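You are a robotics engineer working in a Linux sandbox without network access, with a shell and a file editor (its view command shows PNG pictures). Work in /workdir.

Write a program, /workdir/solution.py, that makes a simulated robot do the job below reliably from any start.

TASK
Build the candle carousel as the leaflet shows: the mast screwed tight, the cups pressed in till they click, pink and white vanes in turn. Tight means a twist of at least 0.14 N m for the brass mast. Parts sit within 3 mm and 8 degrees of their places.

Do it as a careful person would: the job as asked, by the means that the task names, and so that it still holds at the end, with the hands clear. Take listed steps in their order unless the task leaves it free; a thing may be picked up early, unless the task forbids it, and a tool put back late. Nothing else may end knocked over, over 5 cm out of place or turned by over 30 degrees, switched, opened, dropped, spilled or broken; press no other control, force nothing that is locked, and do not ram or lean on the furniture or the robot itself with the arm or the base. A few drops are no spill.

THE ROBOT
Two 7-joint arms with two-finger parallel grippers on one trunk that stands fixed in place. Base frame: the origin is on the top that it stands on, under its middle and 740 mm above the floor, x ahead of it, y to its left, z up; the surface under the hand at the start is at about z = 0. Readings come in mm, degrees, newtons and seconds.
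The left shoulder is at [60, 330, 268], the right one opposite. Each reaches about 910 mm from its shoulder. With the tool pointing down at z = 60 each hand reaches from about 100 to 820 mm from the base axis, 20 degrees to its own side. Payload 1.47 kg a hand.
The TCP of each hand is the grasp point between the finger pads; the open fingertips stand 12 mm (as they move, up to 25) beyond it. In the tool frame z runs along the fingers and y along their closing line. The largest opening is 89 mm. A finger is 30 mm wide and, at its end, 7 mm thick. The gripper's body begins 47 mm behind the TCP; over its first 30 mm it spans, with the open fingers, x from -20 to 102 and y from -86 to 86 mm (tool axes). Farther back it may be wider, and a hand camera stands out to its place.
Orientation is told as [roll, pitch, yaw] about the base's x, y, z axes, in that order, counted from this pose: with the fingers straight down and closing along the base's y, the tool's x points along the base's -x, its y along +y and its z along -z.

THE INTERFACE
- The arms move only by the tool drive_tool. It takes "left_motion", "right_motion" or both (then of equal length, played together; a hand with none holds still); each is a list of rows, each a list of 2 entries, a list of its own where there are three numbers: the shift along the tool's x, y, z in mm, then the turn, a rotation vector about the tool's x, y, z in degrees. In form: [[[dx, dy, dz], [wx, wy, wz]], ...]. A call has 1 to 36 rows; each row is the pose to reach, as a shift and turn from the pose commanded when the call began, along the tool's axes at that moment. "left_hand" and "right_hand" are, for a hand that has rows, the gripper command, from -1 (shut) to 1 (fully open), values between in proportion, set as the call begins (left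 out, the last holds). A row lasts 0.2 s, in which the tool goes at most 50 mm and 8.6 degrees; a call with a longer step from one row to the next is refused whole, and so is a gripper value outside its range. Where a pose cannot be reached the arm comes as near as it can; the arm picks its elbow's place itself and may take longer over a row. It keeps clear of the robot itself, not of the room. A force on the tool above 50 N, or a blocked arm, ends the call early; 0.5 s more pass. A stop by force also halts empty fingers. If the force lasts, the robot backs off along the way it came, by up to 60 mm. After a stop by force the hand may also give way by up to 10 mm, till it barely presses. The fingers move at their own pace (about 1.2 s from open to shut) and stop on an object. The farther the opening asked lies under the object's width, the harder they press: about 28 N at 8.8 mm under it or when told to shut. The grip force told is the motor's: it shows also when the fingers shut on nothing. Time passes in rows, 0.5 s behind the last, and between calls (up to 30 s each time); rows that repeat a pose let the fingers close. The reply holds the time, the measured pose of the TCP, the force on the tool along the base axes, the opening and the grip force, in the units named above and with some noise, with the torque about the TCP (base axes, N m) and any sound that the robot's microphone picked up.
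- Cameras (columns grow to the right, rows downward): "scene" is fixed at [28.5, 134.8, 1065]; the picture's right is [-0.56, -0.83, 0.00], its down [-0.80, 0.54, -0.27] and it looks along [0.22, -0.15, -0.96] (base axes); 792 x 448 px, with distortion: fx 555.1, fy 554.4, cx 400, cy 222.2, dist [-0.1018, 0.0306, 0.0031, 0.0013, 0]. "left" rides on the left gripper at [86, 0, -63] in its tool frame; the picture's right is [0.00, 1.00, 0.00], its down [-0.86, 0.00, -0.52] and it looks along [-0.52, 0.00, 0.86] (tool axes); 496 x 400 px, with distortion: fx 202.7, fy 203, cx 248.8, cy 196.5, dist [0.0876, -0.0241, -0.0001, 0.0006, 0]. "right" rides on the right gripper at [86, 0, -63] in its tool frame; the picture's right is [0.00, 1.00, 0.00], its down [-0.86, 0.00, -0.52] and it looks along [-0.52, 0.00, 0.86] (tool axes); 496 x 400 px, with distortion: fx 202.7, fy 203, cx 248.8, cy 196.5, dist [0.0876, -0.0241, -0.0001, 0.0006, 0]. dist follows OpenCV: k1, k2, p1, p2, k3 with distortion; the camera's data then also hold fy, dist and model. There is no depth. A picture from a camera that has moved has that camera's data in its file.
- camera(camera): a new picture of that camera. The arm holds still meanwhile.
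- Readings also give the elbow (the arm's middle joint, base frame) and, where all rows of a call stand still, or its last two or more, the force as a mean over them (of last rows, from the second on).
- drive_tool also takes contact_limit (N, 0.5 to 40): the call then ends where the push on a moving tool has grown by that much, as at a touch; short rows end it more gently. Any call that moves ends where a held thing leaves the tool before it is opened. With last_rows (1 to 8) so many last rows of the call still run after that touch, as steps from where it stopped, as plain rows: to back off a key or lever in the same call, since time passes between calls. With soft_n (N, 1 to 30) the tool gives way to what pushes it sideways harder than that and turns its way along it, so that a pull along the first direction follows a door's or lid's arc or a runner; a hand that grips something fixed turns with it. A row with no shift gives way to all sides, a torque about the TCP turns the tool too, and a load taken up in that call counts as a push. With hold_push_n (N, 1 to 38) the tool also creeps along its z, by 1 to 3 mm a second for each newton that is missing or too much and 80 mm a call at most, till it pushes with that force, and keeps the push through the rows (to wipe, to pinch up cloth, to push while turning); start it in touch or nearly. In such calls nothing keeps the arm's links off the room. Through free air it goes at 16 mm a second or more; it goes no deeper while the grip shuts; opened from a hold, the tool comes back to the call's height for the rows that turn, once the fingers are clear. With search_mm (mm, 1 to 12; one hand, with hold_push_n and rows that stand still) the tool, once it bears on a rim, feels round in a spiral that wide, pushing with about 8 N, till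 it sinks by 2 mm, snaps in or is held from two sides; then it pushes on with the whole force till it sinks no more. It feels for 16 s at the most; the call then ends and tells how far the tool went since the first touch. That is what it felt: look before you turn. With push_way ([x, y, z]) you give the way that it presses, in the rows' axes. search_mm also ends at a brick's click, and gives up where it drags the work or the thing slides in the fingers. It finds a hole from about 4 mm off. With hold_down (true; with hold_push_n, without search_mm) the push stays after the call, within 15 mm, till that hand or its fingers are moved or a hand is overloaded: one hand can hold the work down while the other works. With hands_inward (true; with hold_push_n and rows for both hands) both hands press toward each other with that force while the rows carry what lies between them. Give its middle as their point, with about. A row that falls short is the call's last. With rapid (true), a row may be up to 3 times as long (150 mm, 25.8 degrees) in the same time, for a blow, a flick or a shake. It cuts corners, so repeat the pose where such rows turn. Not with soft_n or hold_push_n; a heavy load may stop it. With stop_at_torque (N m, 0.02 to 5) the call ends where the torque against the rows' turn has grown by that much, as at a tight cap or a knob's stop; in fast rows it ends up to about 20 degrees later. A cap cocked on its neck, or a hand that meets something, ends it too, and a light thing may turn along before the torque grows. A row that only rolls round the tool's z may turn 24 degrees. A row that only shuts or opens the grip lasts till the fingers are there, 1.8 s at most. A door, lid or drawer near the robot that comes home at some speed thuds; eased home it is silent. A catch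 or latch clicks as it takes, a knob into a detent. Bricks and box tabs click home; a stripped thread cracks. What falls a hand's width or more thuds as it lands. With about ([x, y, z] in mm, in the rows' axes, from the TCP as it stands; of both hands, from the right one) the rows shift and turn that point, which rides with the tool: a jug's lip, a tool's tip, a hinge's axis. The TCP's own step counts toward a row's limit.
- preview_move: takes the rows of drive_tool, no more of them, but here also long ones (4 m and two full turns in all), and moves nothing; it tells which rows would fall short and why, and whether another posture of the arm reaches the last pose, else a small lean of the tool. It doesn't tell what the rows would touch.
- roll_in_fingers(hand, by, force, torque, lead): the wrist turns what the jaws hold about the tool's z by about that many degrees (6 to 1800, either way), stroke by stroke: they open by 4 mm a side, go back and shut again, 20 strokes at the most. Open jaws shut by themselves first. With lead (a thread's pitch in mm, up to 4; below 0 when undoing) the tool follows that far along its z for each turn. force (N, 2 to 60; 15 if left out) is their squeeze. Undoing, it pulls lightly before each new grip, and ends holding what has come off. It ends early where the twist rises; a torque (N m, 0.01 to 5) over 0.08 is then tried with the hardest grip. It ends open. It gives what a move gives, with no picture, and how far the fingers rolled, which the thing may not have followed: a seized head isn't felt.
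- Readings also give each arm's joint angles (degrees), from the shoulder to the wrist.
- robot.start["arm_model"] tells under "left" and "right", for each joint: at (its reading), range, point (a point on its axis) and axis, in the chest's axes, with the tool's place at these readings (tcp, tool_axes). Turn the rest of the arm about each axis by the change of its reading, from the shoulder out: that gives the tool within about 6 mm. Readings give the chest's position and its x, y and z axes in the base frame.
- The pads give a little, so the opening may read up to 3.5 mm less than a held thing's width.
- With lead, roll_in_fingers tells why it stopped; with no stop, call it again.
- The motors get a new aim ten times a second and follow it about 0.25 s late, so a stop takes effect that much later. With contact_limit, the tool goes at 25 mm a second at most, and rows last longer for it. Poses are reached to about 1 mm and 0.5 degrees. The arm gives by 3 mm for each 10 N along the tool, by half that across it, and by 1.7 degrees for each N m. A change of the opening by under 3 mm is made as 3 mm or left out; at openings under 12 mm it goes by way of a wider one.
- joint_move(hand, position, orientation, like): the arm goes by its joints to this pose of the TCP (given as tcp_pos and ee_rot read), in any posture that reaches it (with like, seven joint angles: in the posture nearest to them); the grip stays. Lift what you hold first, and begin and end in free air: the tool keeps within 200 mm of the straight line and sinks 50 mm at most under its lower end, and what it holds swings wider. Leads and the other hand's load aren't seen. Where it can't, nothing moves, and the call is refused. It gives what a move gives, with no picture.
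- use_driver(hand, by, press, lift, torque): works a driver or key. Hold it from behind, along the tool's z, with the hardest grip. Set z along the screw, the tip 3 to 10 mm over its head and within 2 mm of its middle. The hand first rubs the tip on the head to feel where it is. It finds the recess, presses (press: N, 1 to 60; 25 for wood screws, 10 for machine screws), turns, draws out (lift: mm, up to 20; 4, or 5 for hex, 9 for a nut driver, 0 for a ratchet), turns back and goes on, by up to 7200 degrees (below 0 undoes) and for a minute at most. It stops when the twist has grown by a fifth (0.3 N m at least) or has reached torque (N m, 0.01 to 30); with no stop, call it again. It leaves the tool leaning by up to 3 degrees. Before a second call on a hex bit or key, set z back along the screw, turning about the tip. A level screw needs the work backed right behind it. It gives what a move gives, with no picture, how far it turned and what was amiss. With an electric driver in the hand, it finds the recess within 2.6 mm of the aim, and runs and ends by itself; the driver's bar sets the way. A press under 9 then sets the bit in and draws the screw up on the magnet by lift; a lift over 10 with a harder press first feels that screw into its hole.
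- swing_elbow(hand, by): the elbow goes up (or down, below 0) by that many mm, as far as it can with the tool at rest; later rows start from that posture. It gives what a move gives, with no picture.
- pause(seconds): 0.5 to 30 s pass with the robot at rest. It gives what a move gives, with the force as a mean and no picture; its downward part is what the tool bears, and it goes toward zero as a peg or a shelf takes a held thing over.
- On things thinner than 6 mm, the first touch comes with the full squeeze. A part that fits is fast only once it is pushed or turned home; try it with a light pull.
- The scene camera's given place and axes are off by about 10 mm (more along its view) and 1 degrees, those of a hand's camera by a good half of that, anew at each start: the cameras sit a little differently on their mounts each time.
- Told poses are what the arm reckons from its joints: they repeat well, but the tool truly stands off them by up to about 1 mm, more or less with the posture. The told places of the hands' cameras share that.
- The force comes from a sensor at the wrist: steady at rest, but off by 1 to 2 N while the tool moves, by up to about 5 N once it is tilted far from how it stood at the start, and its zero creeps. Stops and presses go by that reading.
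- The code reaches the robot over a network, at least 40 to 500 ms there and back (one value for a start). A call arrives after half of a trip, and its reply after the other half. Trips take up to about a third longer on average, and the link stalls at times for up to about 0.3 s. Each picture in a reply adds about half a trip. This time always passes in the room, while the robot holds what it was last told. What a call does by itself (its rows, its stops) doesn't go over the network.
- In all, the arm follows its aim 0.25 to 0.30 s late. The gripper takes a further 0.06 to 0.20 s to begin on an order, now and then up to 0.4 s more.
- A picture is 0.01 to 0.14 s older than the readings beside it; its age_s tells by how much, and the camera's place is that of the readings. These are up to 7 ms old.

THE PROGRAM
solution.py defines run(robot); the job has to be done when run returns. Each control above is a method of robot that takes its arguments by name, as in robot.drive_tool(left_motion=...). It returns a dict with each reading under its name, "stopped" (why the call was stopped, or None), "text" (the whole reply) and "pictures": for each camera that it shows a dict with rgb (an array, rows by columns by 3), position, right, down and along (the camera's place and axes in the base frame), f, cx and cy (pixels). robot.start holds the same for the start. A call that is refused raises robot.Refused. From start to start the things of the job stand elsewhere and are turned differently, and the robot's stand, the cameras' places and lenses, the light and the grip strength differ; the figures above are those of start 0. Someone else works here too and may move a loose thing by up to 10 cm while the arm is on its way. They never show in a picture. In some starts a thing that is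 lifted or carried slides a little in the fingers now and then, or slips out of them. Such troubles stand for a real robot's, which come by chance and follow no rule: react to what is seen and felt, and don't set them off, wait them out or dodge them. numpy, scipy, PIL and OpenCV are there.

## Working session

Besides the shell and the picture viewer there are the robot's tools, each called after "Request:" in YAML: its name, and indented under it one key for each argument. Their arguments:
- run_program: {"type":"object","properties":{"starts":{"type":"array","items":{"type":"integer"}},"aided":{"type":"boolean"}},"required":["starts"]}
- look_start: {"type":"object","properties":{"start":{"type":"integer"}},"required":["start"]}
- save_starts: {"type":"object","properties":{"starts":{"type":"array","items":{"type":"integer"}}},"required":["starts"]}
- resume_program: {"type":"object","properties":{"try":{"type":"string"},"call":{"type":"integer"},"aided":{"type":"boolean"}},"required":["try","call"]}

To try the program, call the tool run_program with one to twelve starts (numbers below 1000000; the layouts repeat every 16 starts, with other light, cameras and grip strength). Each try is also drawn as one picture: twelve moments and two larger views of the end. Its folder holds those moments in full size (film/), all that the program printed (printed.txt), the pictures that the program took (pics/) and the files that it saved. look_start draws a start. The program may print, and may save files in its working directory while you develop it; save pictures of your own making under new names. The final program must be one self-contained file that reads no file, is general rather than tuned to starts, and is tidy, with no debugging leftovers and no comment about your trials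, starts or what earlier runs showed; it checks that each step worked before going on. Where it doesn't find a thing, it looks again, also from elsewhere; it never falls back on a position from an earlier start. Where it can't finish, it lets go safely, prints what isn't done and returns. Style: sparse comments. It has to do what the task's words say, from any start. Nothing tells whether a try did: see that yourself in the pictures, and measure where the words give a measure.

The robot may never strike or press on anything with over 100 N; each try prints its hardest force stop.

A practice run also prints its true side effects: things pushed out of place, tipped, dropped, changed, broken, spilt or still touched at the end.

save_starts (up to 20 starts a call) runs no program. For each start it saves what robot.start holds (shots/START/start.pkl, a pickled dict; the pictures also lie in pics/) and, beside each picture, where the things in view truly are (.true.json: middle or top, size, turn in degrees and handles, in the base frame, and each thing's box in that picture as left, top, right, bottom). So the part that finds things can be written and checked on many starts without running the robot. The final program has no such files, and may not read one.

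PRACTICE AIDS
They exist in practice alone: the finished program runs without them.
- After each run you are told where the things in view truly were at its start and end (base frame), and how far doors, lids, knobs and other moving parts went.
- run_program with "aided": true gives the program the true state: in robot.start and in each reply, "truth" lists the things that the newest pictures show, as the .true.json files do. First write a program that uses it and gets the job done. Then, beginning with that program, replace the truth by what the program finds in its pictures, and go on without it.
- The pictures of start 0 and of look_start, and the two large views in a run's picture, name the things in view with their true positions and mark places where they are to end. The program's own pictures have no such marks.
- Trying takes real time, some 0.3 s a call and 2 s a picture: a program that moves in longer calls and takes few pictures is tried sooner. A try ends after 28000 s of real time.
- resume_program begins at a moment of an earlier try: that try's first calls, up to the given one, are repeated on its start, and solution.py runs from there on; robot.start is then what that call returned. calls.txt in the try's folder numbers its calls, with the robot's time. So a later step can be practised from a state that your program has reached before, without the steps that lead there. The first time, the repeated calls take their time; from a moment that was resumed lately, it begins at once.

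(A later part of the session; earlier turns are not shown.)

```bash
cd /workdir && ls && wc -l src/*.py && cat src/00_geom.py src/10_kin.py
```

```text
ba_test.py
cal.pkl
cal.py
colstat.py
dev.py
devrun.py
exp.py
exp_common.py
known.pkl
mk.sh
mock.py
mont.py
off.py
pics
rect.py
runs
shapefit.py
shots
show.py
solution.py
src
start0
t1.py
t10.py
t11.py
t12.py
t13.py
t14.py
t15.py
t16.py
t17.py
t18.py
t19.py
t2.py
t3.py
t4.py
t5.py
t6.py
t7.py
t8.py
t9.py
tab.py
tr.sh
v
  128 src/00_geom.py
   93 src/10_kin.py
  178 src/20_shapes.py
  285 src/30_vision.py
  178 src/35_find.py
   81 src/40_room.py
  267 src/50_arm.py
  150 src/60_plan.py
  389 src/70_build.py
 1749 total
"""Builds the candle carousel with two arms, guided by the hand cameras."""
import collections
import contextlib
import copy
import functools
import itertools
import math

import cv2
import numpy as np
from scipy import ndimage
from scipy.spatial import ConvexHull
from scipy.spatial.transform import Rotation

HANDS = ("left", "right")
DOWN = np.diag([-1.0, 1.0, -1.0])
EX, EY, EZ = np.eye(3)


# ---------------------------------------------------------------- geometry

def unit(v):
    v = np.asarray(v, float)
    return v / (np.linalg.norm(v, axis=-1, keepdims=True) + 1e-12)


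def norm(v):
    return float(np.linalg.norm(v))


def rot(axis, degrees):
    return cv2.Rodrigues(unit(axis) * math.radians(degrees))[0]


def rotvec(R):
    return Rotation.from_matrix(R).as_rotvec(degrees=True)


def pose(p=(0, 0, 0), R=None):
    T = np.eye(4)
    T[:3, 3] = p
    if R is not None:
        T[:3, :3] = R
    return T


def inv(T):
    return pose(-T[:3, :3].T @ T[:3, 3], T[:3, :3].T)


def apply(T, pts):
    return np.asarray(pts, float) @ T[:3, :3].T + T[:3, 3]


def nudge(x):
    """Pose from a shift (mm) and a rotation vector (degrees)."""
    return pose(x[:3], cv2.Rodrigues(np.radians(np.asarray(x[3:6], float)))[0])


def shifted(T, d):
    return pose(T[:3, 3] + np.asarray(d, float), T[:3, :3])


def backed(T, distance):
    return shifted(T, -distance * T[:3, 2])


def raised(T, height):
    return shifted(T, EZ * max(height - T[2, 3], 0))


def levelled(T):
    return pose(T[:3, 3], rot(EZ, bearing(T[:3, 0])))


def apart(A, B):
    return norm(A[:3, 3] - B[:3, 3]), norm(rotvec(A[:3, :3].T @ B[:3, :3]))


def blend(A, B, s):
    w = np.radians(rotvec(A[:3, :3].T @ B[:3, :3]))
    return pose(A[:3, 3] + s * (B[:3, 3] - A[:3, 3]), A[:3, :3] @ cv2.Rodrigues(w * s)[0])


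def line(A, B, step, turn):
    distance, angle = apart(A, B)
    count = int(max(distance / step, angle / turn)) + 1
    return [blend(A, B, k / count) for k in range(1, count + 1)]


def frame(z, y):
    z = unit(z)
    y = unit(np.asarray(y, float) - np.dot(y, z) * z)
    return np.column_stack([np.cross(y, z), y, z])


def turn_onto(a, b):
    axis = np.cross(unit(a), unit(b))
    angle = math.degrees(math.atan2(norm(axis), np.dot(unit(a), unit(b))))
    if norm(axis) < 1e-9:
        axis = np.cross(a, EX if abs(unit(a)[0]) < 0.9 else EY)
    return rot(axis, angle)


def angle_between(a, b):
    return math.degrees(math.acos(np.clip(np.dot(unit(a), unit(b)), -1, 1)))


def heading(degrees):
    return np.array([math.cos(math.radians(degrees)), math.sin(math.radians(degrees)), 0.0])


def bearing(v):
    return math.degrees(math.atan2(v[1], v[0]))


def wrap(a, period=360.0):
    return (a + period / 2) % period - period / 2


def tool_down(yaw, pitch=0.0):
    """Tool axes; a pitch above 0 swings the camera's view toward straight down."""
    return rot(EZ, yaw) @ rot(EY, pitch) @ DOWN


def tcp_of(reading, hand):
    R = Rotation.from_euler("xyz", reading[hand + "_ee_rot"], degrees=True).as_matrix()
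    return pose(reading[hand + "_tcp_pos"], R @ DOWN)


# ---------------------------------------------------------------- arm kinematics

class Chain:
    """Kinematics of one arm; every method works on a batch of postures."""

    def __init__(self, start, hand):
        model = start["arm_model"][hand]
        chest = pose(start["chest position"], np.array(start["chest axes"]).T)
        self.zero = np.array(model["at"], float)
        self.low, self.high = np.array(model["range"], float).T
        self.points = apply(chest, model["point"])
        self.axes = unit(np.array(model["axis"]) @ chest[:3, :3].T)
        self.tool = tcp_of(start, hand)
        self.shoulder = self.points[0]
        self.skew = np.array([np.cross(np.eye(3), a) for a in self.axes])

    def forward(self, q):
        """Tool poses, and the joints' places and axes."""
        turn = np.radians(np.atleast_2d(q) - self.zero)
        n = len(turn)
        R, t = np.tile(np.eye(3), (n, 1, 1)), np.zeros((n, 3))
        places, axes = np.empty((n, 7, 3)), np.empty((n, 7, 3))
        for i, (K, p) in enumerate(zip(self.skew, self.points)):
            places[:, i], axes[:, i] = R @ p + t, R @ self.axes[i]
            a = turn[:, i, None, None]
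            R = R @ (np.eye(3) + np.sin(a) * K + (1 - np.cos(a)) * (K @ K))
            t = places[:, i] - R @ p
        T = np.tile(np.eye(4), (n, 1, 1))
        T[:, :3, :3], T[:, :3, 3] = R @ self.tool[:3, :3], R @ self.tool[:3, 3] + t
        return T, places, axes

    def margin(self, q):
        return np.minimum(q - self.low, self.high - q).min(-1)

    def refine(self, goals, q, steps=40, relax=1.0):
        """Damped least squares; the spare joint eases toward an upright elbow, off the limits."""
        q = np.array(q, float)
        upright = np.array([0, 0, 1.0, 0, 0.1, 0, 0])
        for step in range(steps + 1):
            T, places, axes = self.forward(q)
            spin = Rotation.from_matrix(goals[:, :3, :3] @ T[:, :3, :3].transpose(0, 2, 1))
            error = np.hstack([(goals[:, :3, 3] - T[:, :3, 3]) / 300, spin.as_rotvec()])
            if step == steps:
                return q, np.abs(error).max(1) < 0.003
            J = np.concatenate([np.cross(axes, T[:, None, :3, 3] - places) / 300, axes], 2)
            pinv = J @ np.linalg.inv(J.transpose(0, 2, 1) @ J + 1e-3 * np.eye(6))
            move = (pinv @ error[..., None])[..., 0]
            if step < steps - 6:
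                edge = np.maximum(self.low + 35 - q, 0) - np.maximum(q - self.high + 35, 0)
                wish = relax * np.radians(1.5 * edge - 0.3 * upright * q)
                move += wish - (pinv @ (J.transpose(0, 2, 1) @ wish[..., None]))[..., 0]
            move *= np.minimum(1, 0.5 / (np.abs(move).max(1, keepdims=True) + 1e-9))
            q = np.clip(q + np.degrees(move), self.low + 1, self.high - 1)

    def seeds(self, goal):
        wrist = goal[:3, 3] - 200 * goal[:3, 2]
        swing = np.clip(bearing(wrist - self.shoulder) * np.sign(self.axes[0][2]), -150, 150)
        plain = goal[2, 2] < -0.9 and norm(wrist - self.shoulder) > 260
        bends = [(0, 70)] if plain else [(0, 70), (80, 60), (-80, 60), (0, -30), (150, 40), (-150, 40)]
        return [[swing, -10, 0, 115, a, b, c] for a, b in bends for c in (-115, 0, 115)]

    def postures(self, goals):
        """For each goal, the postures that reach it, the easiest first."""
        if not goals:
            return []
        seeds = [self.seeds(g) for g in goals]
        owner = np.repeat(np.arange(len(goals)), [len(s) for s in seeds])
        q, ok = self.refine(np.array(goals)[owner], np.concatenate(seeds))
        cost = self.strain(q)
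        found = [[] for _ in goals]
        for i in np.argsort(cost):
            if ok[i] and all(np.abs(q[i] - other).max() > 20 for other in found[owner[i]]):
                found[owner[i]].append(q[i])
        return found

    def strain(self, q):
        q = np.atleast_2d(q)
        near = np.maximum(30 - np.minimum(q - self.low, self.high - q), 0) * [1, 1, 1, 0.4, 1, 1, 1]
        straight = np.maximum(50 - q[:, 3], 0) + 0.5 * np.maximum(15 - np.abs(q[:, 5]), 0)
        return (near ** 2).sum(1) / 100 + straight ** 2 / 100 + (q[:, 2] / 45) ** 2 + (q[:, 4] / 100) ** 2

    def follow(self, q, path):
        """Postures along a list of poses, or None where the arm cannot stay on it."""
        out = []
        for T in path:
            nxt, ok = self.refine(T[None], [q], steps=8, relax=0.1)
            if not ok[0] or np.abs(nxt[0] - q).max() > 35:
                return None
            q = nxt[0]
            out.append(q)
        return np.array(out)
```

```bash
cd /workdir && cat src/20_shapes.py src/40_room.py
```

```text
# ---------------------------------------------------------------- shapes

class Piece:
    """A convex solid of one colour."""

    def __init__(self, vertices, colour=None):
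        self.vertices, self.colour = np.asarray(vertices, float), colour
        self.hull = ConvexHull(self.vertices)
        self.planes = np.unique(self.hull.equations.round(4), axis=0)
        self.low, self.high = self.vertices.min(0), self.vertices.max(0)

    def distance(self, pts):
        return (pts @ self.planes[:, :3].T + self.planes[:, 3]).max(1)

    def surface(self, spacing):
        pts = []
        for a, b, c in self.vertices[self.hull.simplices]:
            n = int(max(norm(a - b), norm(b - c), norm(c - a)) / spacing * 1.5) + 1
            u, v = np.nonzero(np.add.outer(np.arange(n + 1), np.arange(n + 1)) <= n)
            pts.append(a + np.outer(u / n, b - a) + np.outer(v / n, c - a))
        pts = np.concatenate([self.vertices] + pts)
        return pts[np.unique(np.floor(pts / spacing), axis=0, return_index=True)[1]]


class Shape:
    """Convex pieces, and flat dark marks (holes, slots) on faces that look along +z."""

    def __init__(self, pieces, marks=(), period=360, spacing=4.0):
        self.pieces, self.marks, self.period, self.spacing = pieces, marks, period, spacing
        corners = np.concatenate([p.vertices for p in pieces])
        self.low, self.high = corners.min(0), corners.max(0)
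        self.centre = (self.low + self.high) / 2
        self.radius = np.linalg.norm(corners - self.centre, axis=1).max()
        self.flat = min(self.high[:2] - self.low[:2]) > 150
        self.colours = sorted({p.colour for p in pieces if p.colour})

    def points(self):
        return np.concatenate([p.surface(self.spacing) for p in self.pieces])

    def probes(self):
        """A few evenly spread points of each colour."""
        found = {}
        for colour in self.colours:
            pts = np.concatenate([p.surface(self.radius / 14) for p in self.pieces if p.colour == colour])
            picked, gaps = [], np.linalg.norm(pts - self.centre, axis=1)
            for _ in range(48 // len(self.colours)):
                picked.append(pts[gaps.argmax()])
                gaps = np.minimum(gaps, np.linalg.norm(pts - picked[-1], axis=1))
            found[colour] = np.array(picked)
        return found

    def distance(self, pts, reach=20.0):
        out = np.full(len(pts), reach, float)
        for p in self.pieces:
            near = np.flatnonzero(((pts > p.low - reach) & (pts < p.high + reach)).all(1))
            out[near] = np.minimum(out[near], p.distance(pts[near]))
        return out


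class Solid:
    """A shape at a pose."""

    def __init__(self, shape, T):
        self.shape, self.T = shape, T

    @property
    def centre(self):
        return apply(self.T, self.shape.centre)

    def distance(self, pts, reach=20.0):
        return self.shape.distance(apply(inv(self.T), pts), reach)


def box(x, y, z, colour=None):
    return Piece(list(itertools.product(x, y, z)), colour)


def ring(r, z, at=(0, 0), sides=24):
    a = np.arange(sides) * 2 * math.pi / sides
    return np.column_stack([at[0] + r * np.cos(a), at[1] + r * np.sin(a), np.full(sides, float(z))])


def turned(profile, colour=None, at=(0, 0), sides=24):
    return Piece(np.concatenate([ring(r, z, at, sides) for r, z in profile]), colour)


@functools.lru_cache(maxsize=None)
def ball(radius):
    return Shape([turned([(radius * math.cos(a), radius * math.sin(a)) for a in (-1.3, -0.65, 0, 0.65, 1.3)], sides=10)])


def slab(length, width, height, corner, colour):
    outline = [(sx * (length / 2 - corner + corner * math.cos(a)), sy * (width / 2 - corner + corner * math.sin(a)))
               for sx in (-1, 1) for sy in (-1, 1) for a in (0, 0.52, 1.05, 1.57)]
    return Piece([(x, y, z) for x, y in outline for z in (0, height)], colour)


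BASE_TOP, HOLE_RADIUS, BOSS_TOP, MAST_TOP = 22.0, 58.0, 30.0, 160.0
CUP_SHOULDER, CUP_FLOOR, CUP_TOP = 10.5, 14.0, 26.0
HUB_BORE, HUB_FACE, SLOT_RADIUS, PEG_LENGTH = 24.0, 42.0, 30.0, 14.0
BLADE = pose([0, 0, 14.0], rot(EX, 30))
BLADE_EDGE = [(6, 3.8), (44, 16.0), (51, 15.9), (57, 15.2), (62, 12.4), (65.7, 6.0)]


def vane(colour):
    """Origin under the block, the peg toward -z and the blade toward +x."""
    blade = apply(BLADE, [(u, s * v, w) for u, v in BLADE_EDGE for s in (-1, 1) for w in (-1, 1)])
    return Shape([box((-6, 6), (-6, 6), (0, 22), colour), box((-4, 4), (-1.8, 1.8), (-PEG_LENGTH, 0), colour),
                  Piece(blade, colour)], spacing=3)


def pads():
    """The fully open fingers as the hand's own camera sees them."""
    faces = [(14.1, 44.4, 10.2), (15, 47.8, 12.3), (15, 52.3, 12.3)]
    corners = [(s * u, y, z) for x, y, tip in faces for u, z in ((x, -40), (x, tip - 2), (x - 2, tip)) for s in (-1, 1)]
    return Shape([Piece(np.array(corners) * [1, s, 1], "black") for s in (-1, 1)])


SLOT = np.array([(SLOT_RADIUS + x, y, HUB_FACE) for x, y in ((-4.8, -2.8), (4.8, -2.8), (4.8, 2.8), (-4.8, 2.8))])
SHAPES = {
    "base": Shape([turned([(79.5, 2), (79.5, 20.3), (78, BASE_TOP)], "wood", sides=72), turned([(3, BASE_TOP), (3, 33)], sides=8)],
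                  [ring(5.35, BASE_TOP, HOLE_RADIUS * heading(a)) for a in (0, 90, 180, 270)], 90, 12),
    "mast": Shape([turned([(12, 0), (12, BOSS_TOP)], "brass"), turned([(4, BOSS_TOP), (4, 128)], "brass", sides=16),
                   turned([(3.5, 128), (3, MAST_TOP - 4), (0.5, MAST_TOP)], sides=12)], period=0),
    "deck": Shape([turned([(28.7, 0), (28.7, 12)], "green", sides=48)]
                  + [turned([(7.2, 25), (6.1, 29), (3.2, 32.3)], "red", 19.1 * heading(a), 16) for a in (0, 120, 240)],
                  [ring(4.35, 12)], 120),
    "cup": Shape([turned([(4.7, 0), (4.7, CUP_SHOULDER)], "brass", sides=16),
                  turned([(8, CUP_SHOULDER), (14.6, 11.5), (14.6, 12.5)], "brass", sides=32),
                  turned([(9.7, 12.5), (9.7, CUP_TOP)], "gilt")], [ring(7.95, CUP_TOP)], 0, 3),
    "candle": Shape([turned([(6.5, 0), (6.5, 65), (2, 73)], "red"), turned([(1, 73), (1, 81)], sides=4)], period=0),
    "hub": Shape([turned([(39.8, 25.5), (39.8, HUB_FACE)], "wood", sides=60), turned([(8, 0), (8, 25.5)]),
                  turned([(8, HUB_FACE), (8, 61), (6.5, 65), (3, 67.5)], "wood")],
                 [SLOT @ rot(EZ, a).T for a in range(0, 360, 60)], 60, 5),
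    "pink vane": vane("pink"),
    "white vane": vane("white"),
    "candle tray": Shape([slab(255.4, 183, 12, 8, "walnut")], period=180, spacing=20),
    "vane tray": Shape([slab(271.3, 211.4, 12, 8, "walnut"), turned([(14, 12), (14, 30)], "wood", (-85.5, -3.3), 12)]
                       + [box((-13.7, 122), (y - 8.5, y + 8.5), (12, 28), "wood") for y in (90.3, -16.4)], spacing=20),
    "pads": pads(),
}


def finger_swing(gap):
    return math.asin((gap / 2 - 8.9) / 55)


def finger_tip(gap):
    """How far the fingertips stand beyond the TCP."""
    return 55 * math.cos(finger_swing(gap)) - 30


@functools.lru_cache(maxsize=None)
def fingers(gap):
    inner, tip, swing = gap / 2, finger_tip(gap), finger_swing(gap)
    bulge = [(35 + r * math.sin(swing + a), -91 + r * math.cos(swing + a)) for r, a in ((61, 0.25), (55, 0.52), (28, 0.9))]
    pieces, links = [], []
    for s in (-1, 1):
        pieces += [box((-15.3, 15.3), (s * inner, s * (inner + 7.7)), (tip - 41, tip)),
                   box((-8.5, 8.5), (s * (inner + 7.7), s * (inner + 14)), (tip - 41, tip - 8))]
        root = [(inner + 1, tip - 41), (inner + 15, tip - 39), (12, -76), (35, -85)]
        links += [Piece([(x, s * y, z) for y, z in root for x in (-15, 15)]),
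                  Piece([(x, s * y, z) for y, z in root[1:] + bulge for x in (-7, 7)])]
    return Shape(pieces, spacing=3.5), Shape(links, spacing=9)


def hand_body(camera):
    """Palm, wrist and camera in the tool frame; camera is that camera's pose there."""
    sections = ((22, 50, -46), (31, 52, -80), (38, 47, -145))
    palm = [(a * x * u, b * y * v, z) for x, y, z in sections for u, v in ((1, 0.5), (0.7, 1)) for a in (-1, 1) for b in (-1, 1)]
    eye = apply(camera, list(itertools.product((-15, 15), (-15, 15), (-32, 2))))
    strut = [p + d for p in (apply(camera, [0, 0, -18]), np.array([34.0, 0, -119])) for d in itertools.product((-6, 6), repeat=3)]
    return Shape([Piece(palm), turned([(39, -145), (39, -200)], sides=12), box((-57, -28), (-17, 17), (-116, -78)),
                  box((-11, 11), (-56, 56), (-173, -150)), Piece(eye), Piece(strut)], spacing=9)


# ---------------------------------------------------------------- the room

def cell_of(pts):
    return np.clip(np.round((pts[:, :2] - GRID[0, 0, :2]) / CELL).astype(int), 0, np.array(GRID.shape[:2]) - 1)


def clearance(solids, pts, reach):
    out = np.full(len(pts), reach, float)
    low, high = pts.min(0) - reach, pts.max(0) + reach
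    for solid in solids:
        centre, radius = solid.centre, solid.shape.radius
        if (centre > low - radius).all() and (centre < high + radius).all():
            near = np.flatnonzero(((pts - centre) ** 2).sum(1) < (radius + reach) ** 2)
            if len(near):
                out[near] = np.minimum(out[near], solid.distance(pts[near], reach))
    return out


class Room:
    """The things that are known, and a height map of all else on the table."""

    SPREADS = np.array([0, 4, 8, 12, 20, 32, 48, 64, 88], np.float32)

    def __init__(self):
        self.things = []
        self.trunk = [Solid(Shape([turned([(38, 0), (38, 900)], sides=12), turned([(62, 0), (62, 20)], sides=12)]), pose())]
        self.tops = np.zeros(GRID.shape[:2] + self.SPREADS.shape, np.float32)
        self.mat = np.zeros(GRID.shape[:2], bool)

    def of_kind(self, *kinds):
        return [t for t in self.things if t.kind in kinds]

    def loose(self, *kinds):
        return [t for t in self.of_kind(*kinds) if t.host is None]

    def carried_by(self, host):
        return [u for t in self.things if t.host is host for u in [t] + self.carried_by(t)]

    def move(self, thing, T):
        change = T @ inv(thing.T)
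        for t in [thing] + self.carried_by(thing):
            t.T = change @ t.T

    def clearance(self, solids, pts, reach):
        above = np.minimum(pts[:, 2:] - self.tops[tuple(cell_of(pts).T)], self.SPREADS).max(1)
        return np.minimum(above, clearance(solids, pts, reach))

    def map_clutter(self, views, posts):
        """Space is free where some view looks through it onto the mat, the base or a tray."""
        def votes(masks, pts):
            pixels = [v.project(pts) for v in views]
            return sum(v.shows(uv) * sample(mask, uv).astype(int) for v, mask, uv in zip(views, masks, pixels))

        free = [cv2.morphologyEx((v.score("mat") > 110).astype(np.uint8), cv2.MORPH_OPEN, np.ones((3, 3))) for v in views]
        mat = cv2.morphologyEx((votes(free, GRID) > 1).astype(np.uint8), cv2.MORPH_OPEN, disc(16))
        self.mat = mat > 0
        if mat.any():
            cv2.fillConvexPoly(mat, cv2.convexHull(cv2.findNonZero(mat)), 1)
        for view, mask in zip(views, free):
            for thing in self.of_kind(*FLAT):
                mask |= cv2.dilate(view.draw(thing.shape.pieces, thing.T), np.ones((7, 7)))
        solid = (votes(free, GRID) == 0) & (np.maximum.accumulate(cv2.erode(mat, disc(8)), 0) > 0) & (GRID[..., 0] > 20)
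        for post in posts:
            solid &= np.linalg.norm((GRID - post)[..., :2], axis=2) > 85
        known = np.zeros(solid.shape, np.uint8)
        for thing in self.of_kind(*ROUND, *VANES):
            cv2.fillConvexPoly(known, cv2.convexHull(cell_of(apply(thing.T, thing.shape.points))[:, ::-1].astype(np.int32)), 1)
        solid = cv2.morphologyEx(solid.astype(np.uint8) & (1 - cv2.dilate(known, disc(9))), cv2.MORPH_OPEN, disc(5)) > 0
        # What no view can rule out is taken to rise steeply away from the robot.
        depth = np.cumsum(solid, 0)
        limit = np.minimum(45 + 1.6 * CELL * (depth - np.maximum.accumulate(depth * ~solid, 0)), 260)
        heights = np.zeros(solid.shape, np.float32)
        for z in np.concatenate([np.arange(0, 60, 6), np.arange(60, 260, 14)]):
            cells = np.argwhere(solid & (limit > z))
            if len(cells):
                i, j = np.resize(cells, (len(cells) // 1000 + 1, 1000, 2)).transpose(2, 0, 1)
                hidden = votes(free, GRID[i, j] + z * EZ) == 0
                heights[i[hidden], j[hidden]] = z + (6 if z < 60 else 14)
        self.tops = np.stack([cv2.dilate(heights, disc(r)) for r in self.SPREADS], -1)
```

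```bash
cd /workdir && cat src/50_arm.py src/60_plan.py
```

```text
# ---------------------------------------------------------------- moving

OPEN = 88.8
STILL = [[0, 0, 0], [0, 0, 0]]
MOUNT = pose([86, 0, -63], frame([-0.52, 0, 0.86], [-0.86, 0, -0.52]))
LINK_RADII = (58, 58, 58, 64, 54, 52, 52, 52, 62, 46)
Choice = collections.namedtuple("Choice", "cost tool grasp goal arm posture", defaults=(None,) * 4)


class Trouble(Exception):
    """A step did not work out."""


class Link:
    """The robot, and its newest readings."""

    def __init__(self, robot):
        self.robot, self.now = robot, robot.start

    def call(self, name, **options):
        try:
            reply = getattr(self.robot, name)(**options)
        except self.robot.Refused as refusal:
            raise Trouble(f"{name} was refused: {refusal}") from refusal
        if "left_tcp_pos" in reply:
            self.now = reply
        return reply


class Arm:
    def __init__(self, link, room, hand):
        self.link, self.room, self.hand = link, room, hand
        self.side = 1 if hand == "left" else -1
        self.chain, self.eye = Chain(link.now, hand), Eye()
        self.column = Solid(Shape([turned([(64, 0), (64, 190)], sides=12), turned([(78, 190), (78, 330)], sides=12)]), pose(self.chain.shoulder * [1, 1, 0]))
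        self.aim, self.partner, self.parked = self.tool, None, False
        self.held, self.grasp, self.grip = None, None, None
        self.first_view = View(link.now["pictures"][hand], self.eye, self.tool, self.gap)
        fit([], [self.first_view], reaches=(30, 30, 15, 8, 4, 2), eyes=[self.eye])
        self.mount = inv(self.tool) @ self.first_view.camera
        self.body = hand_body(self.mount)
        self.cloud = functools.lru_cache(maxsize=None)(self.make_cloud)

    @property
    def tool(self):
        return tcp_of(self.link.now, self.hand)

    @property
    def posture(self):
        return np.array(self.link.now[self.hand + "_joint angles"], float)

    @property
    def gap(self):
        return self.link.now[self.hand + "_finger_gap"]

    @property
    def commanded(self):
        distance, angle = apart(self.aim, self.tool)
        return blend(self.aim, self.tool, 0.35) if distance < 3 and angle < 2 else self.tool

    def look(self):
        return View(self.link.call("camera", camera=self.hand)["pictures"][self.hand], self.eye, self.tool, self.gap)

    # ---- keeping clear

    def make_cloud(self, gap):
        """Points on the hand, and how much room each needs."""
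        parts = [shape.points for shape in fingers(gap) + (self.body,)]
        return np.concatenate(parts), np.repeat([1.0, 3.0, 5.0], [len(p) for p in parts])

    def joints(self, q):
        """Centres of the balls that stand for the links."""
        T, places, axes = (a[0] for a in self.chain.forward(q))
        forearm = axes[4] * np.dot(axes[4], places[3] - places[4])
        return np.array([places[0] + s * (places[2] - places[0]) for s in (0.4, 0.7, 1)] + [places[3]]
                        + [places[4] + s * forearm for s in (0.9, 0.67, 0.45, 0.22, 0)] + [apply(T, [0, 0, -235])])

    def hand_solids(self, T, gap):
        return [Solid(shape, T) for shape in fingers(round(gap)) + (self.body,)]

    def solids(self, T, gap, q):
        return self.hand_solids(T, gap) + [self.column] + [Solid(ball(r), pose(c)) for r, c in zip(LINK_RADII, self.joints(q))]

    def obstacles(self, skip=(), partner=None):
        other = self.partner
        things = [t for t in self.room.things if t is not self.held and t not in skip]
        return things + self.room.trunk + (other.solids(other.tool, other.gap, other.posture) if partner is None else partner)

    def slack(self, solids, T, gap, q=None, laden=False):
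        """The least room that the hand, the links and the load have to spare."""
        pts, need = self.cloud(round(gap))
        spare = [self.room.clearance(solids + [self.column], apply(T, pts), 20) - need]
        if laden:
            spare.append(self.room.clearance(solids, apply(T @ inv(self.grip), self.held.shape.points), 16))
        if q is not None:
            spare.append(self.room.clearance(solids, self.joints(q), 88) - LINK_RADII)
        return min(s.min() for s in spare)

    def least_slack(self, solids, poses, gap):
        least = math.inf
        for T in poses:
            least = min(least, self.slack(solids, T, gap))
            if least < 0:
                break
        return least

    def passable(self, solids, poses, postures):
        """Whether a way keeps a fair margin, apart from where it begins and ends."""
        def spare(k):
            return self.slack(solids, poses[k], self.gap, postures[k], self.held is not None)
        run = np.cumsum([0] + [np.dot(apart(a, b), [1, 2]) for a, b in zip(poses, poses[1:])])
        need = np.minimum(9, np.minimum(spare(0) + 0.05 * run, spare(-1) + 0.05 * (run[-1] - run))) - 1.5
        return all(spare(k) > need[k] for k in np.argsort(np.arange(len(poses)) % 4, kind="stable"))

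    def reachable(self, choices, onward, solids):
        """The choices that the arm reaches and can leave again by onward, the cheapest first."""
        found = [c._replace(cost=c.cost + self.chain.strain(q)[0], arm=self, posture=q)
                 for c, postures in zip(choices, self.chain.postures([c.tool for c in choices])) for q in postures[:2]]
        if found:
            before = np.array([c.posture for c in found])
            after, ok = self.chain.refine(np.array([onward(c.tool) for c in found]), before, steps=14, relax=0.1)
            ok &= (np.abs(after - before).max(1) < 50) & (np.minimum(self.chain.margin(before), self.chain.margin(after)) > 5)
            found = sorted(itertools.compress(found, ok), key=lambda c: c.cost)
        return (c for c in found if (self.room.clearance(solids, self.joints(c.posture), 88) > LINK_RADII).all())

    # ---- driving

    def act(self, name, **options):
        """Makes a call and checks that the load is still in the fingers."""
        self.parked = False
        reply = self.link.call(name, **options)
        if self.held is not None:
            self.held.T = self.tool @ inv(self.grip)
            if self.gap < 0.6 * self.grasp.width - 0.2:
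                lost, self.held = self.held, None
                self.room.things.remove(lost)
                raise Trouble(f"the {lost.kind} left the fingers")
        return reply

    def drive(self, rows, gap=None, **options):
        if gap is not None:
            options[self.hand + "_hand"] = float(np.clip(2 * gap / OPEN - 1, -1, 1))
        return self.act("drive_tool", **{self.hand + "_motion": rows}, **options)

    def move(self, goal, step=35, **options):
        """Goes there in a straight line; tells whether a touch ended the move."""
        poses = line(self.commanded, goal, step, min(7, step))
        for first in range(0, len(poses), 35):
            part, origin = poses[first:first + 35], self.commanded
            rows = [inv(origin) @ T for T in part + part[-1:]]
            self.aim = part[-1]
            stopped = self.drive([[T[:3, 3].tolist(), rotvec(T[:3, :3]).tolist()] for T in rows], **options)["stopped"]
            if stopped:
                self.aim = self.tool
                if "contact_limit" in options and "as was asked" in stopped:
                    return True
                raise Trouble(f"the {self.hand} arm was stopped: {stopped}")
        if np.dot(apart(self.tool, goal), [1, 1.5]) > 7:
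            raise Trouble(f"the {self.hand} arm fell short")
        return False

    def shift(self, d, step=35, **options):
        return self.move(shifted(self.commanded, d), step, **options)

    def set_gap(self, gap):
        if abs(gap - self.gap) > 2.5:
            self.drive([STILL] * 2, gap)

    def press(self, force, rows=6):
        reply = self.drive([STILL] * rows, hold_push_n=force, push_way=(-self.tool[2, :3]).tolist())
        self.aim = self.tool
        return reply

    def swing(self, goal, posture):
        angles = Rotation.from_matrix(goal[:3, :3] @ DOWN).as_euler("xyz", degrees=True)
        self.aim = goal
        self.act("joint_move", hand=self.hand, position=goal[:3, 3].tolist(), orientation=angles.tolist(), like=posture.tolist())

    def trace(self, corners, q):
        """Poses and postures along straight lines, or None where the arm cannot follow."""
        poses = corners[:1] + [T for a, b in zip(corners, corners[1:]) for T in line(a, b, 14, 5)]
        postures = self.chain.follow(q, poses)
        if postures is not None and self.chain.margin(postures).min() > min(self.chain.margin(q), 6) - 1:
            return poses, postures
        return None

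    def climb(self, T, height):
        """The corners of a way up from that pose, ending within easy reach."""
        out = (T[:3, 3] - 200 * T[:3, 2] - self.chain.shoulder) * [1, 1, 0]
        pull = np.clip(norm(out), 230, 560) - norm(out)
        if height <= 200 or abs(pull) < 10:
            return [T, raised(T, height)]
        return [T, raised(T, 170), shifted(raised(T, height), pull * unit(out))]

    def travel(self, goal, posture=None):
        """Goes there through free air: straight, over the top, or else by the joints."""
        postures = self.chain.postures([goal])[0][:1] if posture is None else [posture]
        start, solids = self.tool, self.obstacles()
        lowest = min(start[2, 3], goal[2, 3])
        heights = [0] + [h for h in (140, 200, 270, 340, 400, 470, 540) if h > min(lowest + 15, 380)]
        for posture, height in itertools.product(postures, heights):
            rise, fall = self.climb(start, height), self.climb(goal, height)
            way = self.trace(rise + fall[::-1], self.posture)
            if way and np.abs(way[1][-1] - posture).max() < 50 and self.passable(solids, *way):
                return self.glide(rise + fall[::-1])
            up = height > 330 and self.trace(rise, self.posture)
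            down = up and self.trace(fall, posture)
            if down:
                arc = np.linspace(up[1][-1], down[1][-1], 30)
                swept = list(self.chain.forward(arc)[0])
                poses = up[0] + swept + [shifted(T, -40 * EZ) for T in swept] + down[0][::-1]
                if self.passable(solids, poses, np.concatenate([up[1], arc, arc, down[1][::-1]])):
                    self.glide(rise)
                    self.swing(fall[-1], arc[-1])
                    return self.glide(fall[::-1])
        raise Trouble(f"the {self.hand} arm finds no free way")

    def glide(self, corners):
        for corner in corners:
            if np.dot(apart(self.tool, corner), [1, 1.5]) > 2.5:
                self.move(corner, 40 if self.held is None else 30)

    def steer(self, goal, point):
        """Goes there, then nudges till this point of the tool stands over its place."""
        self.move(goal, 12)
        for _ in range(3):
            error = (apply(goal, point) - apply(self.tool, point)) * [1, 1, 0]
            if norm(error) < 0.3:
                break
            self.shift(error)

    def park(self):
        if not self.parked:
            self.travel(pose([170, self.side * 640, 400], tool_down(self.side * 170)))
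            self.parked = True

    # ---- looking

    def lookouts(self, turn):
        """Tool poses for pictures of this arm's half of the table; each turn gives others."""
        lanes = np.array([630, 420, 210] if self.side > 0 else [-420, -210, 0]) + (0, -90, 70)[turn % 3]
        for x, yaw, ys in ((480, 180, lanes), (250, 70, lanes[::-1])):
            for y in ys:
                R = tool_down(self.side * (yaw + (0, 50, 25)[turn % 3]) + (y - self.side * 330) / 8, 15)
                yield pose([x, y, 360] - R @ self.mount[:3, 3], R)

    def inspect(self, point, count=2, distance=190):
        """Pictures of that place from a few sides."""
        self.partner.park()
        solids, views, taken = self.obstacles(), [], []
        choices = []
        for far, pitch, yaw in itertools.product((0, 55, 130), (0, -22), range(0, 360, 30)):
            T = pose(point, tool_down(yaw, pitch)) @ pose(-self.mount[:3, 3] - (distance + far) * self.mount[:3, 2])
            if self.slack(solids, T, self.gap, laden=self.held is not None) > 10:
                choices.append(Choice(far / 25 - pitch / 11, T))
        choices = list(self.reachable(choices, lambda T: shifted(T, 60 * EZ), solids))
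        for _ in range(count + 2):
            choices = [c for c in choices if all(apart(c.tool, T)[1] > 55 for T in taken)]
            if choices and len(views) < count:
                choice = min(choices, key=lambda c: c.cost + np.abs(c.posture - self.posture).max() / 60)
                taken.append(choice.tool)
                with contextlib.suppress(Trouble):
                    self.travel(choice.tool, choice.posture)
                    views.append(self.look())
        return views


# ---------------------------------------------------------------- grasps

class Grasp:
    """A tool pose in a thing's frame; with a final one the thing can be put in its place."""

    def __init__(self, point, closing, approach, width, cost, final=False, aside=0.0, family=None):
        R = frame(approach, closing)
        self.T = pose(point - R @ [aside, 0, finger_tip(width)], R)
        self.width, self.cost, self.final, self.family = width, cost, final, family or self
        self.opening = max(width + 11, 14)


# Width, height at which the fingertips cross the axis, lean from the axis, and how far off their middle they cross it.
ROUND_GRIPS = {
    "mast": [(8, 98, 0, 0), (24, 6, 48, -2), (24, 10, 40, 6)],
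    "deck": [(57.4, 5.5, 41, 10), (57.4, 5.5, 50, 11), (57.4, 9, 180, 0)],
    "cup": [(19.4, 14.3, 0, 0), (19.4, 17, 25, 8), (19.4, 18.5, 48, 9), (9.4, 8, 180, 0), (9.4, 4.5, 130, -8)],
    "candle": [(13, 43, 0, 0), (13, 43, 25, 0), (13, 35, 48, -7.5), (13, 28, 132, 7.5)],
    "hub": [(16, 46, 0, 0), (16, 48, 25, 7), (16, 20, 180, 0), (16, 18, 155, -7)],
}


def round_grasps(kind):
    found = []
    for rank, (width, height, lean, aside) in enumerate(ROUND_GRIPS[kind]):
        for side in (1, -1):
            family = None
            for yaw in range(0, 360, 15 if lean < 90 else 30):
                R = rot(EZ, yaw) @ rot(EY, lean)
                cost = 4 * bool(rank) + (lean > 0 and side > 0)
                found.append(Grasp(height * EZ, side * R[:, 1], -R[:, 2], width, cost, lean < 90, -side * aside, family))
                family = found[-1].family
    return found


def vane_grasps():
    found = []
    for side in (1, -1):
        for lean, tips in ((0, 13), (-18, 13.5), (18, 14)):
            R = rot(EY, lean)
            cost = abs(lean) / 9 + 2.5 * (side < 0)
            found.append(Grasp(tips * EZ, side * EY, -R[:, 2], 12, cost, True, -side * (1.5 + 0.12 * max(lean, 0))))
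        for lean in (0, -35, 35, -60):
            found.append(Grasp(-3 * EZ, side * EY, rot(EY, lean)[:, 2], 3.6, 1 + abs(lean) / 40, False, -side * lean / 6))
        for way, (along, beyond) in itertools.product(range(-110, 111, 22), ((47, 0), (47, -5), (37, -1))):
            approach = BLADE[:3, :3] @ -heading(way)
            point = apply(BLADE, along * EX) + beyond * approach
            found.append(Grasp(point, side * BLADE[:3, 2], approach, 2, abs(beyond) / 5 + (along < 40)))
        for way in (90, 120, 150, 210, 240, 270):
            found.append(Grasp(4 * EZ - 3 * heading(way), side * EZ, -heading(way), 36, 2))
    return found


@functools.lru_cache(maxsize=None)
def grasps(kind):
    return sorted(vane_grasps() if kind in VANES else round_grasps(kind), key=lambda g: g.cost)


# How far a part goes in past the rim, how much of that may be left when it first meets its seat, and the push that seats it.
Fitting = collections.namedtuple("Fitting", "entry left push release")
FITTINGS = {"mast": Fitting(11, 7.4, 0, 8), "deck": Fitting(130, 10, 0, 10), "cup": Fitting(10.6, 6.6, 26, 9),
            "candle": Fitting(12, 6, 6, 9), "hub": Fitting(24, 10, 3, 12), **dict.fromkeys(VANES, Fitting(14, 7, 0, 4.5))}


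class Plan:
    """Ways to get one thing from where it lies into one of these poses."""

    def __init__(self, arms, thing, goals):
        self.arms, self.thing, self.goals = arms, thing, goals
        self.grasps = grasps(thing.kind)
        self.best_put = functools.lru_cache(maxsize=None)(lambda arm, g: self.put(arm, g.T, g.width))
        self.suits = functools.lru_cache(maxsize=None)(self.hands_fit)

    def picks(self, arm, among):
        solids, others, choices = arm.obstacles(partner=[]), arm.obstacles([self.thing], []), []
        for grasp in among:
            T = self.thing.T @ grasp.T
            tilt = angle_between(T[:3, 2], -EZ)
            if tilt < 66:
                slack = arm.least_slack(solids, [backed(T, d) for d in (0, 14, 32, 60)], grasp.opening)
                if slack > 0 and arm.slack(others, T, grasp.width) > 0:
                    choices.append(Choice(grasp.cost + (tilt / 30) ** 2 + max(5 - slack, 0) * 0.6, T, grasp))
        return list(itertools.islice(arm.reachable(choices, lambda T: shifted(backed(T, 60), 80 * EZ), others), 40))

    def put(self, arm, grip, width):
        """The best way to put the thing in its place when it is held so."""
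        fitting, choices = FITTINGS[self.thing.kind], []
        solids = arm.obstacles([self.thing], [])
        for goal in self.goals:
            T = goal @ grip
            way = [T, backed(T, 20), backed(T, 50)] + [shifted(T, h * EZ) for h in np.arange(20, fitting.entry + 45, 25)]
            slack = arm.least_slack(solids, way, width + fitting.release)
            if slack > -0.5:
                choices.append(Choice(max(6 - slack, 0) * 0.4, T, goal=goal))
        return next(arm.reachable(choices, lambda T: shifted(T, (fitting.entry + 60) * EZ), solids), None)

    def hands_fit(self, giver, first, second):
        """Whether the other hand can come in for the second grasp, and the giver leave the first."""
        taker = giver.partner
        for out, back in ((0, 0), (0, 25), (25, 0), (0, 60), (60, 0), (0, 110), (110, 0)):
            solids = giver.hand_solids(backed(first.T, out), first.opening if out else first.width)
            pts, need = taker.cloud(round(second.width if out else second.opening + 6))
            if (clearance(solids, apply(backed(second.T, back), pts), 12) < need + 3).any():
                return False
        return True

    def onward(self, arm, grasp, passes=2):
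        """The cost of going on from this grasp, and the other hand's grasp if the thing has to be passed."""
        put = grasp.final and self.best_put(arm, grasp.family)
        if put:
            return put.cost + grasp.cost, None
        for final in (True, False)[:passes]:
            usable = arm.partner if final else arm
            if any(self.best_put(usable, g.family) for g in self.grasps if g.final):
                for second in self.grasps:
                    if second.final == final and (not final or self.best_put(usable, second.family)) and self.suits(arm, grasp, second):
                        cost = self.onward(arm.partner, second, 1 - final)[0]
                        if cost < math.inf:
                            return cost + 6 + (0 if final else second.cost), second
        return math.inf, None

    def best_pick(self, shun=()):
        best = Choice(math.inf, None)
        for among in ([g for g in self.grasps if g.cost < 4], [g for g in self.grasps if g.cost >= 4]):
            picks = [c for arm in self.arms for c in self.picks(arm, among)] if best.cost > 9 else []
            for pick in sorted(picks, key=lambda c: c.cost)[:30]:
                cost = pick.cost + 5 * shun.count((pick.arm, pick.grasp.family))
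                if cost + 6 * (not pick.grasp.final) < best.cost - 1:
                    best = min(best, pick._replace(cost=cost + self.onward(pick.arm, pick.grasp)[0]), key=lambda c: c.cost)
        return best if best.arm else None

    def meeting(self, giver, second):
        """Where both hands can meet in the air: the giver's choice, and the taker's at a distance."""
        taker, ways = giver.partner, (giver.grip[:3, 2], second.T[:3, 2])
        between = frame(ways[0] - ways[1], ways[0] + ways[1] + 0.01 * giver.grip[:3, 0])
        poses = [pose(place, frame(heading(yaw - 90 * giver.side), -EZ) @ rot(EZ, roll) @ between.T)
                 for place in ([430, 0, 400], [370, 70, 440], [370, -70, 440]) for yaw in (0, -30, 30) for roll in (0, -35, 35, -70, 70)]
        found = []
        for arm, grip in ((giver, giver.grip), (taker, second.T)):
            solids = arm.obstacles([self.thing], [])
            choices = [Choice(0, T @ grip, goal=k) for k, T in enumerate(poses)]
            found.append({c.goal: c for c in reversed(list(arm.reachable(choices, lambda T: backed(T, 110), solids)))})
        for k in sorted(found[0].keys() & found[1].keys(), key=lambda k: found[0][k].cost + found[1][k].cost):
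            give, take = found[0][k], found[1][k]
            around = giver.obstacles([self.thing], taker.solids(take.tool, second.opening, take.posture))
            if giver.slack(around, give.tool, giver.gap, give.posture) > 0 and taker.slack(taker.obstacles([self.thing], []), take.tool, OPEN) > 10:
                return give, take
        raise Trouble("the hands find no place to meet")
```

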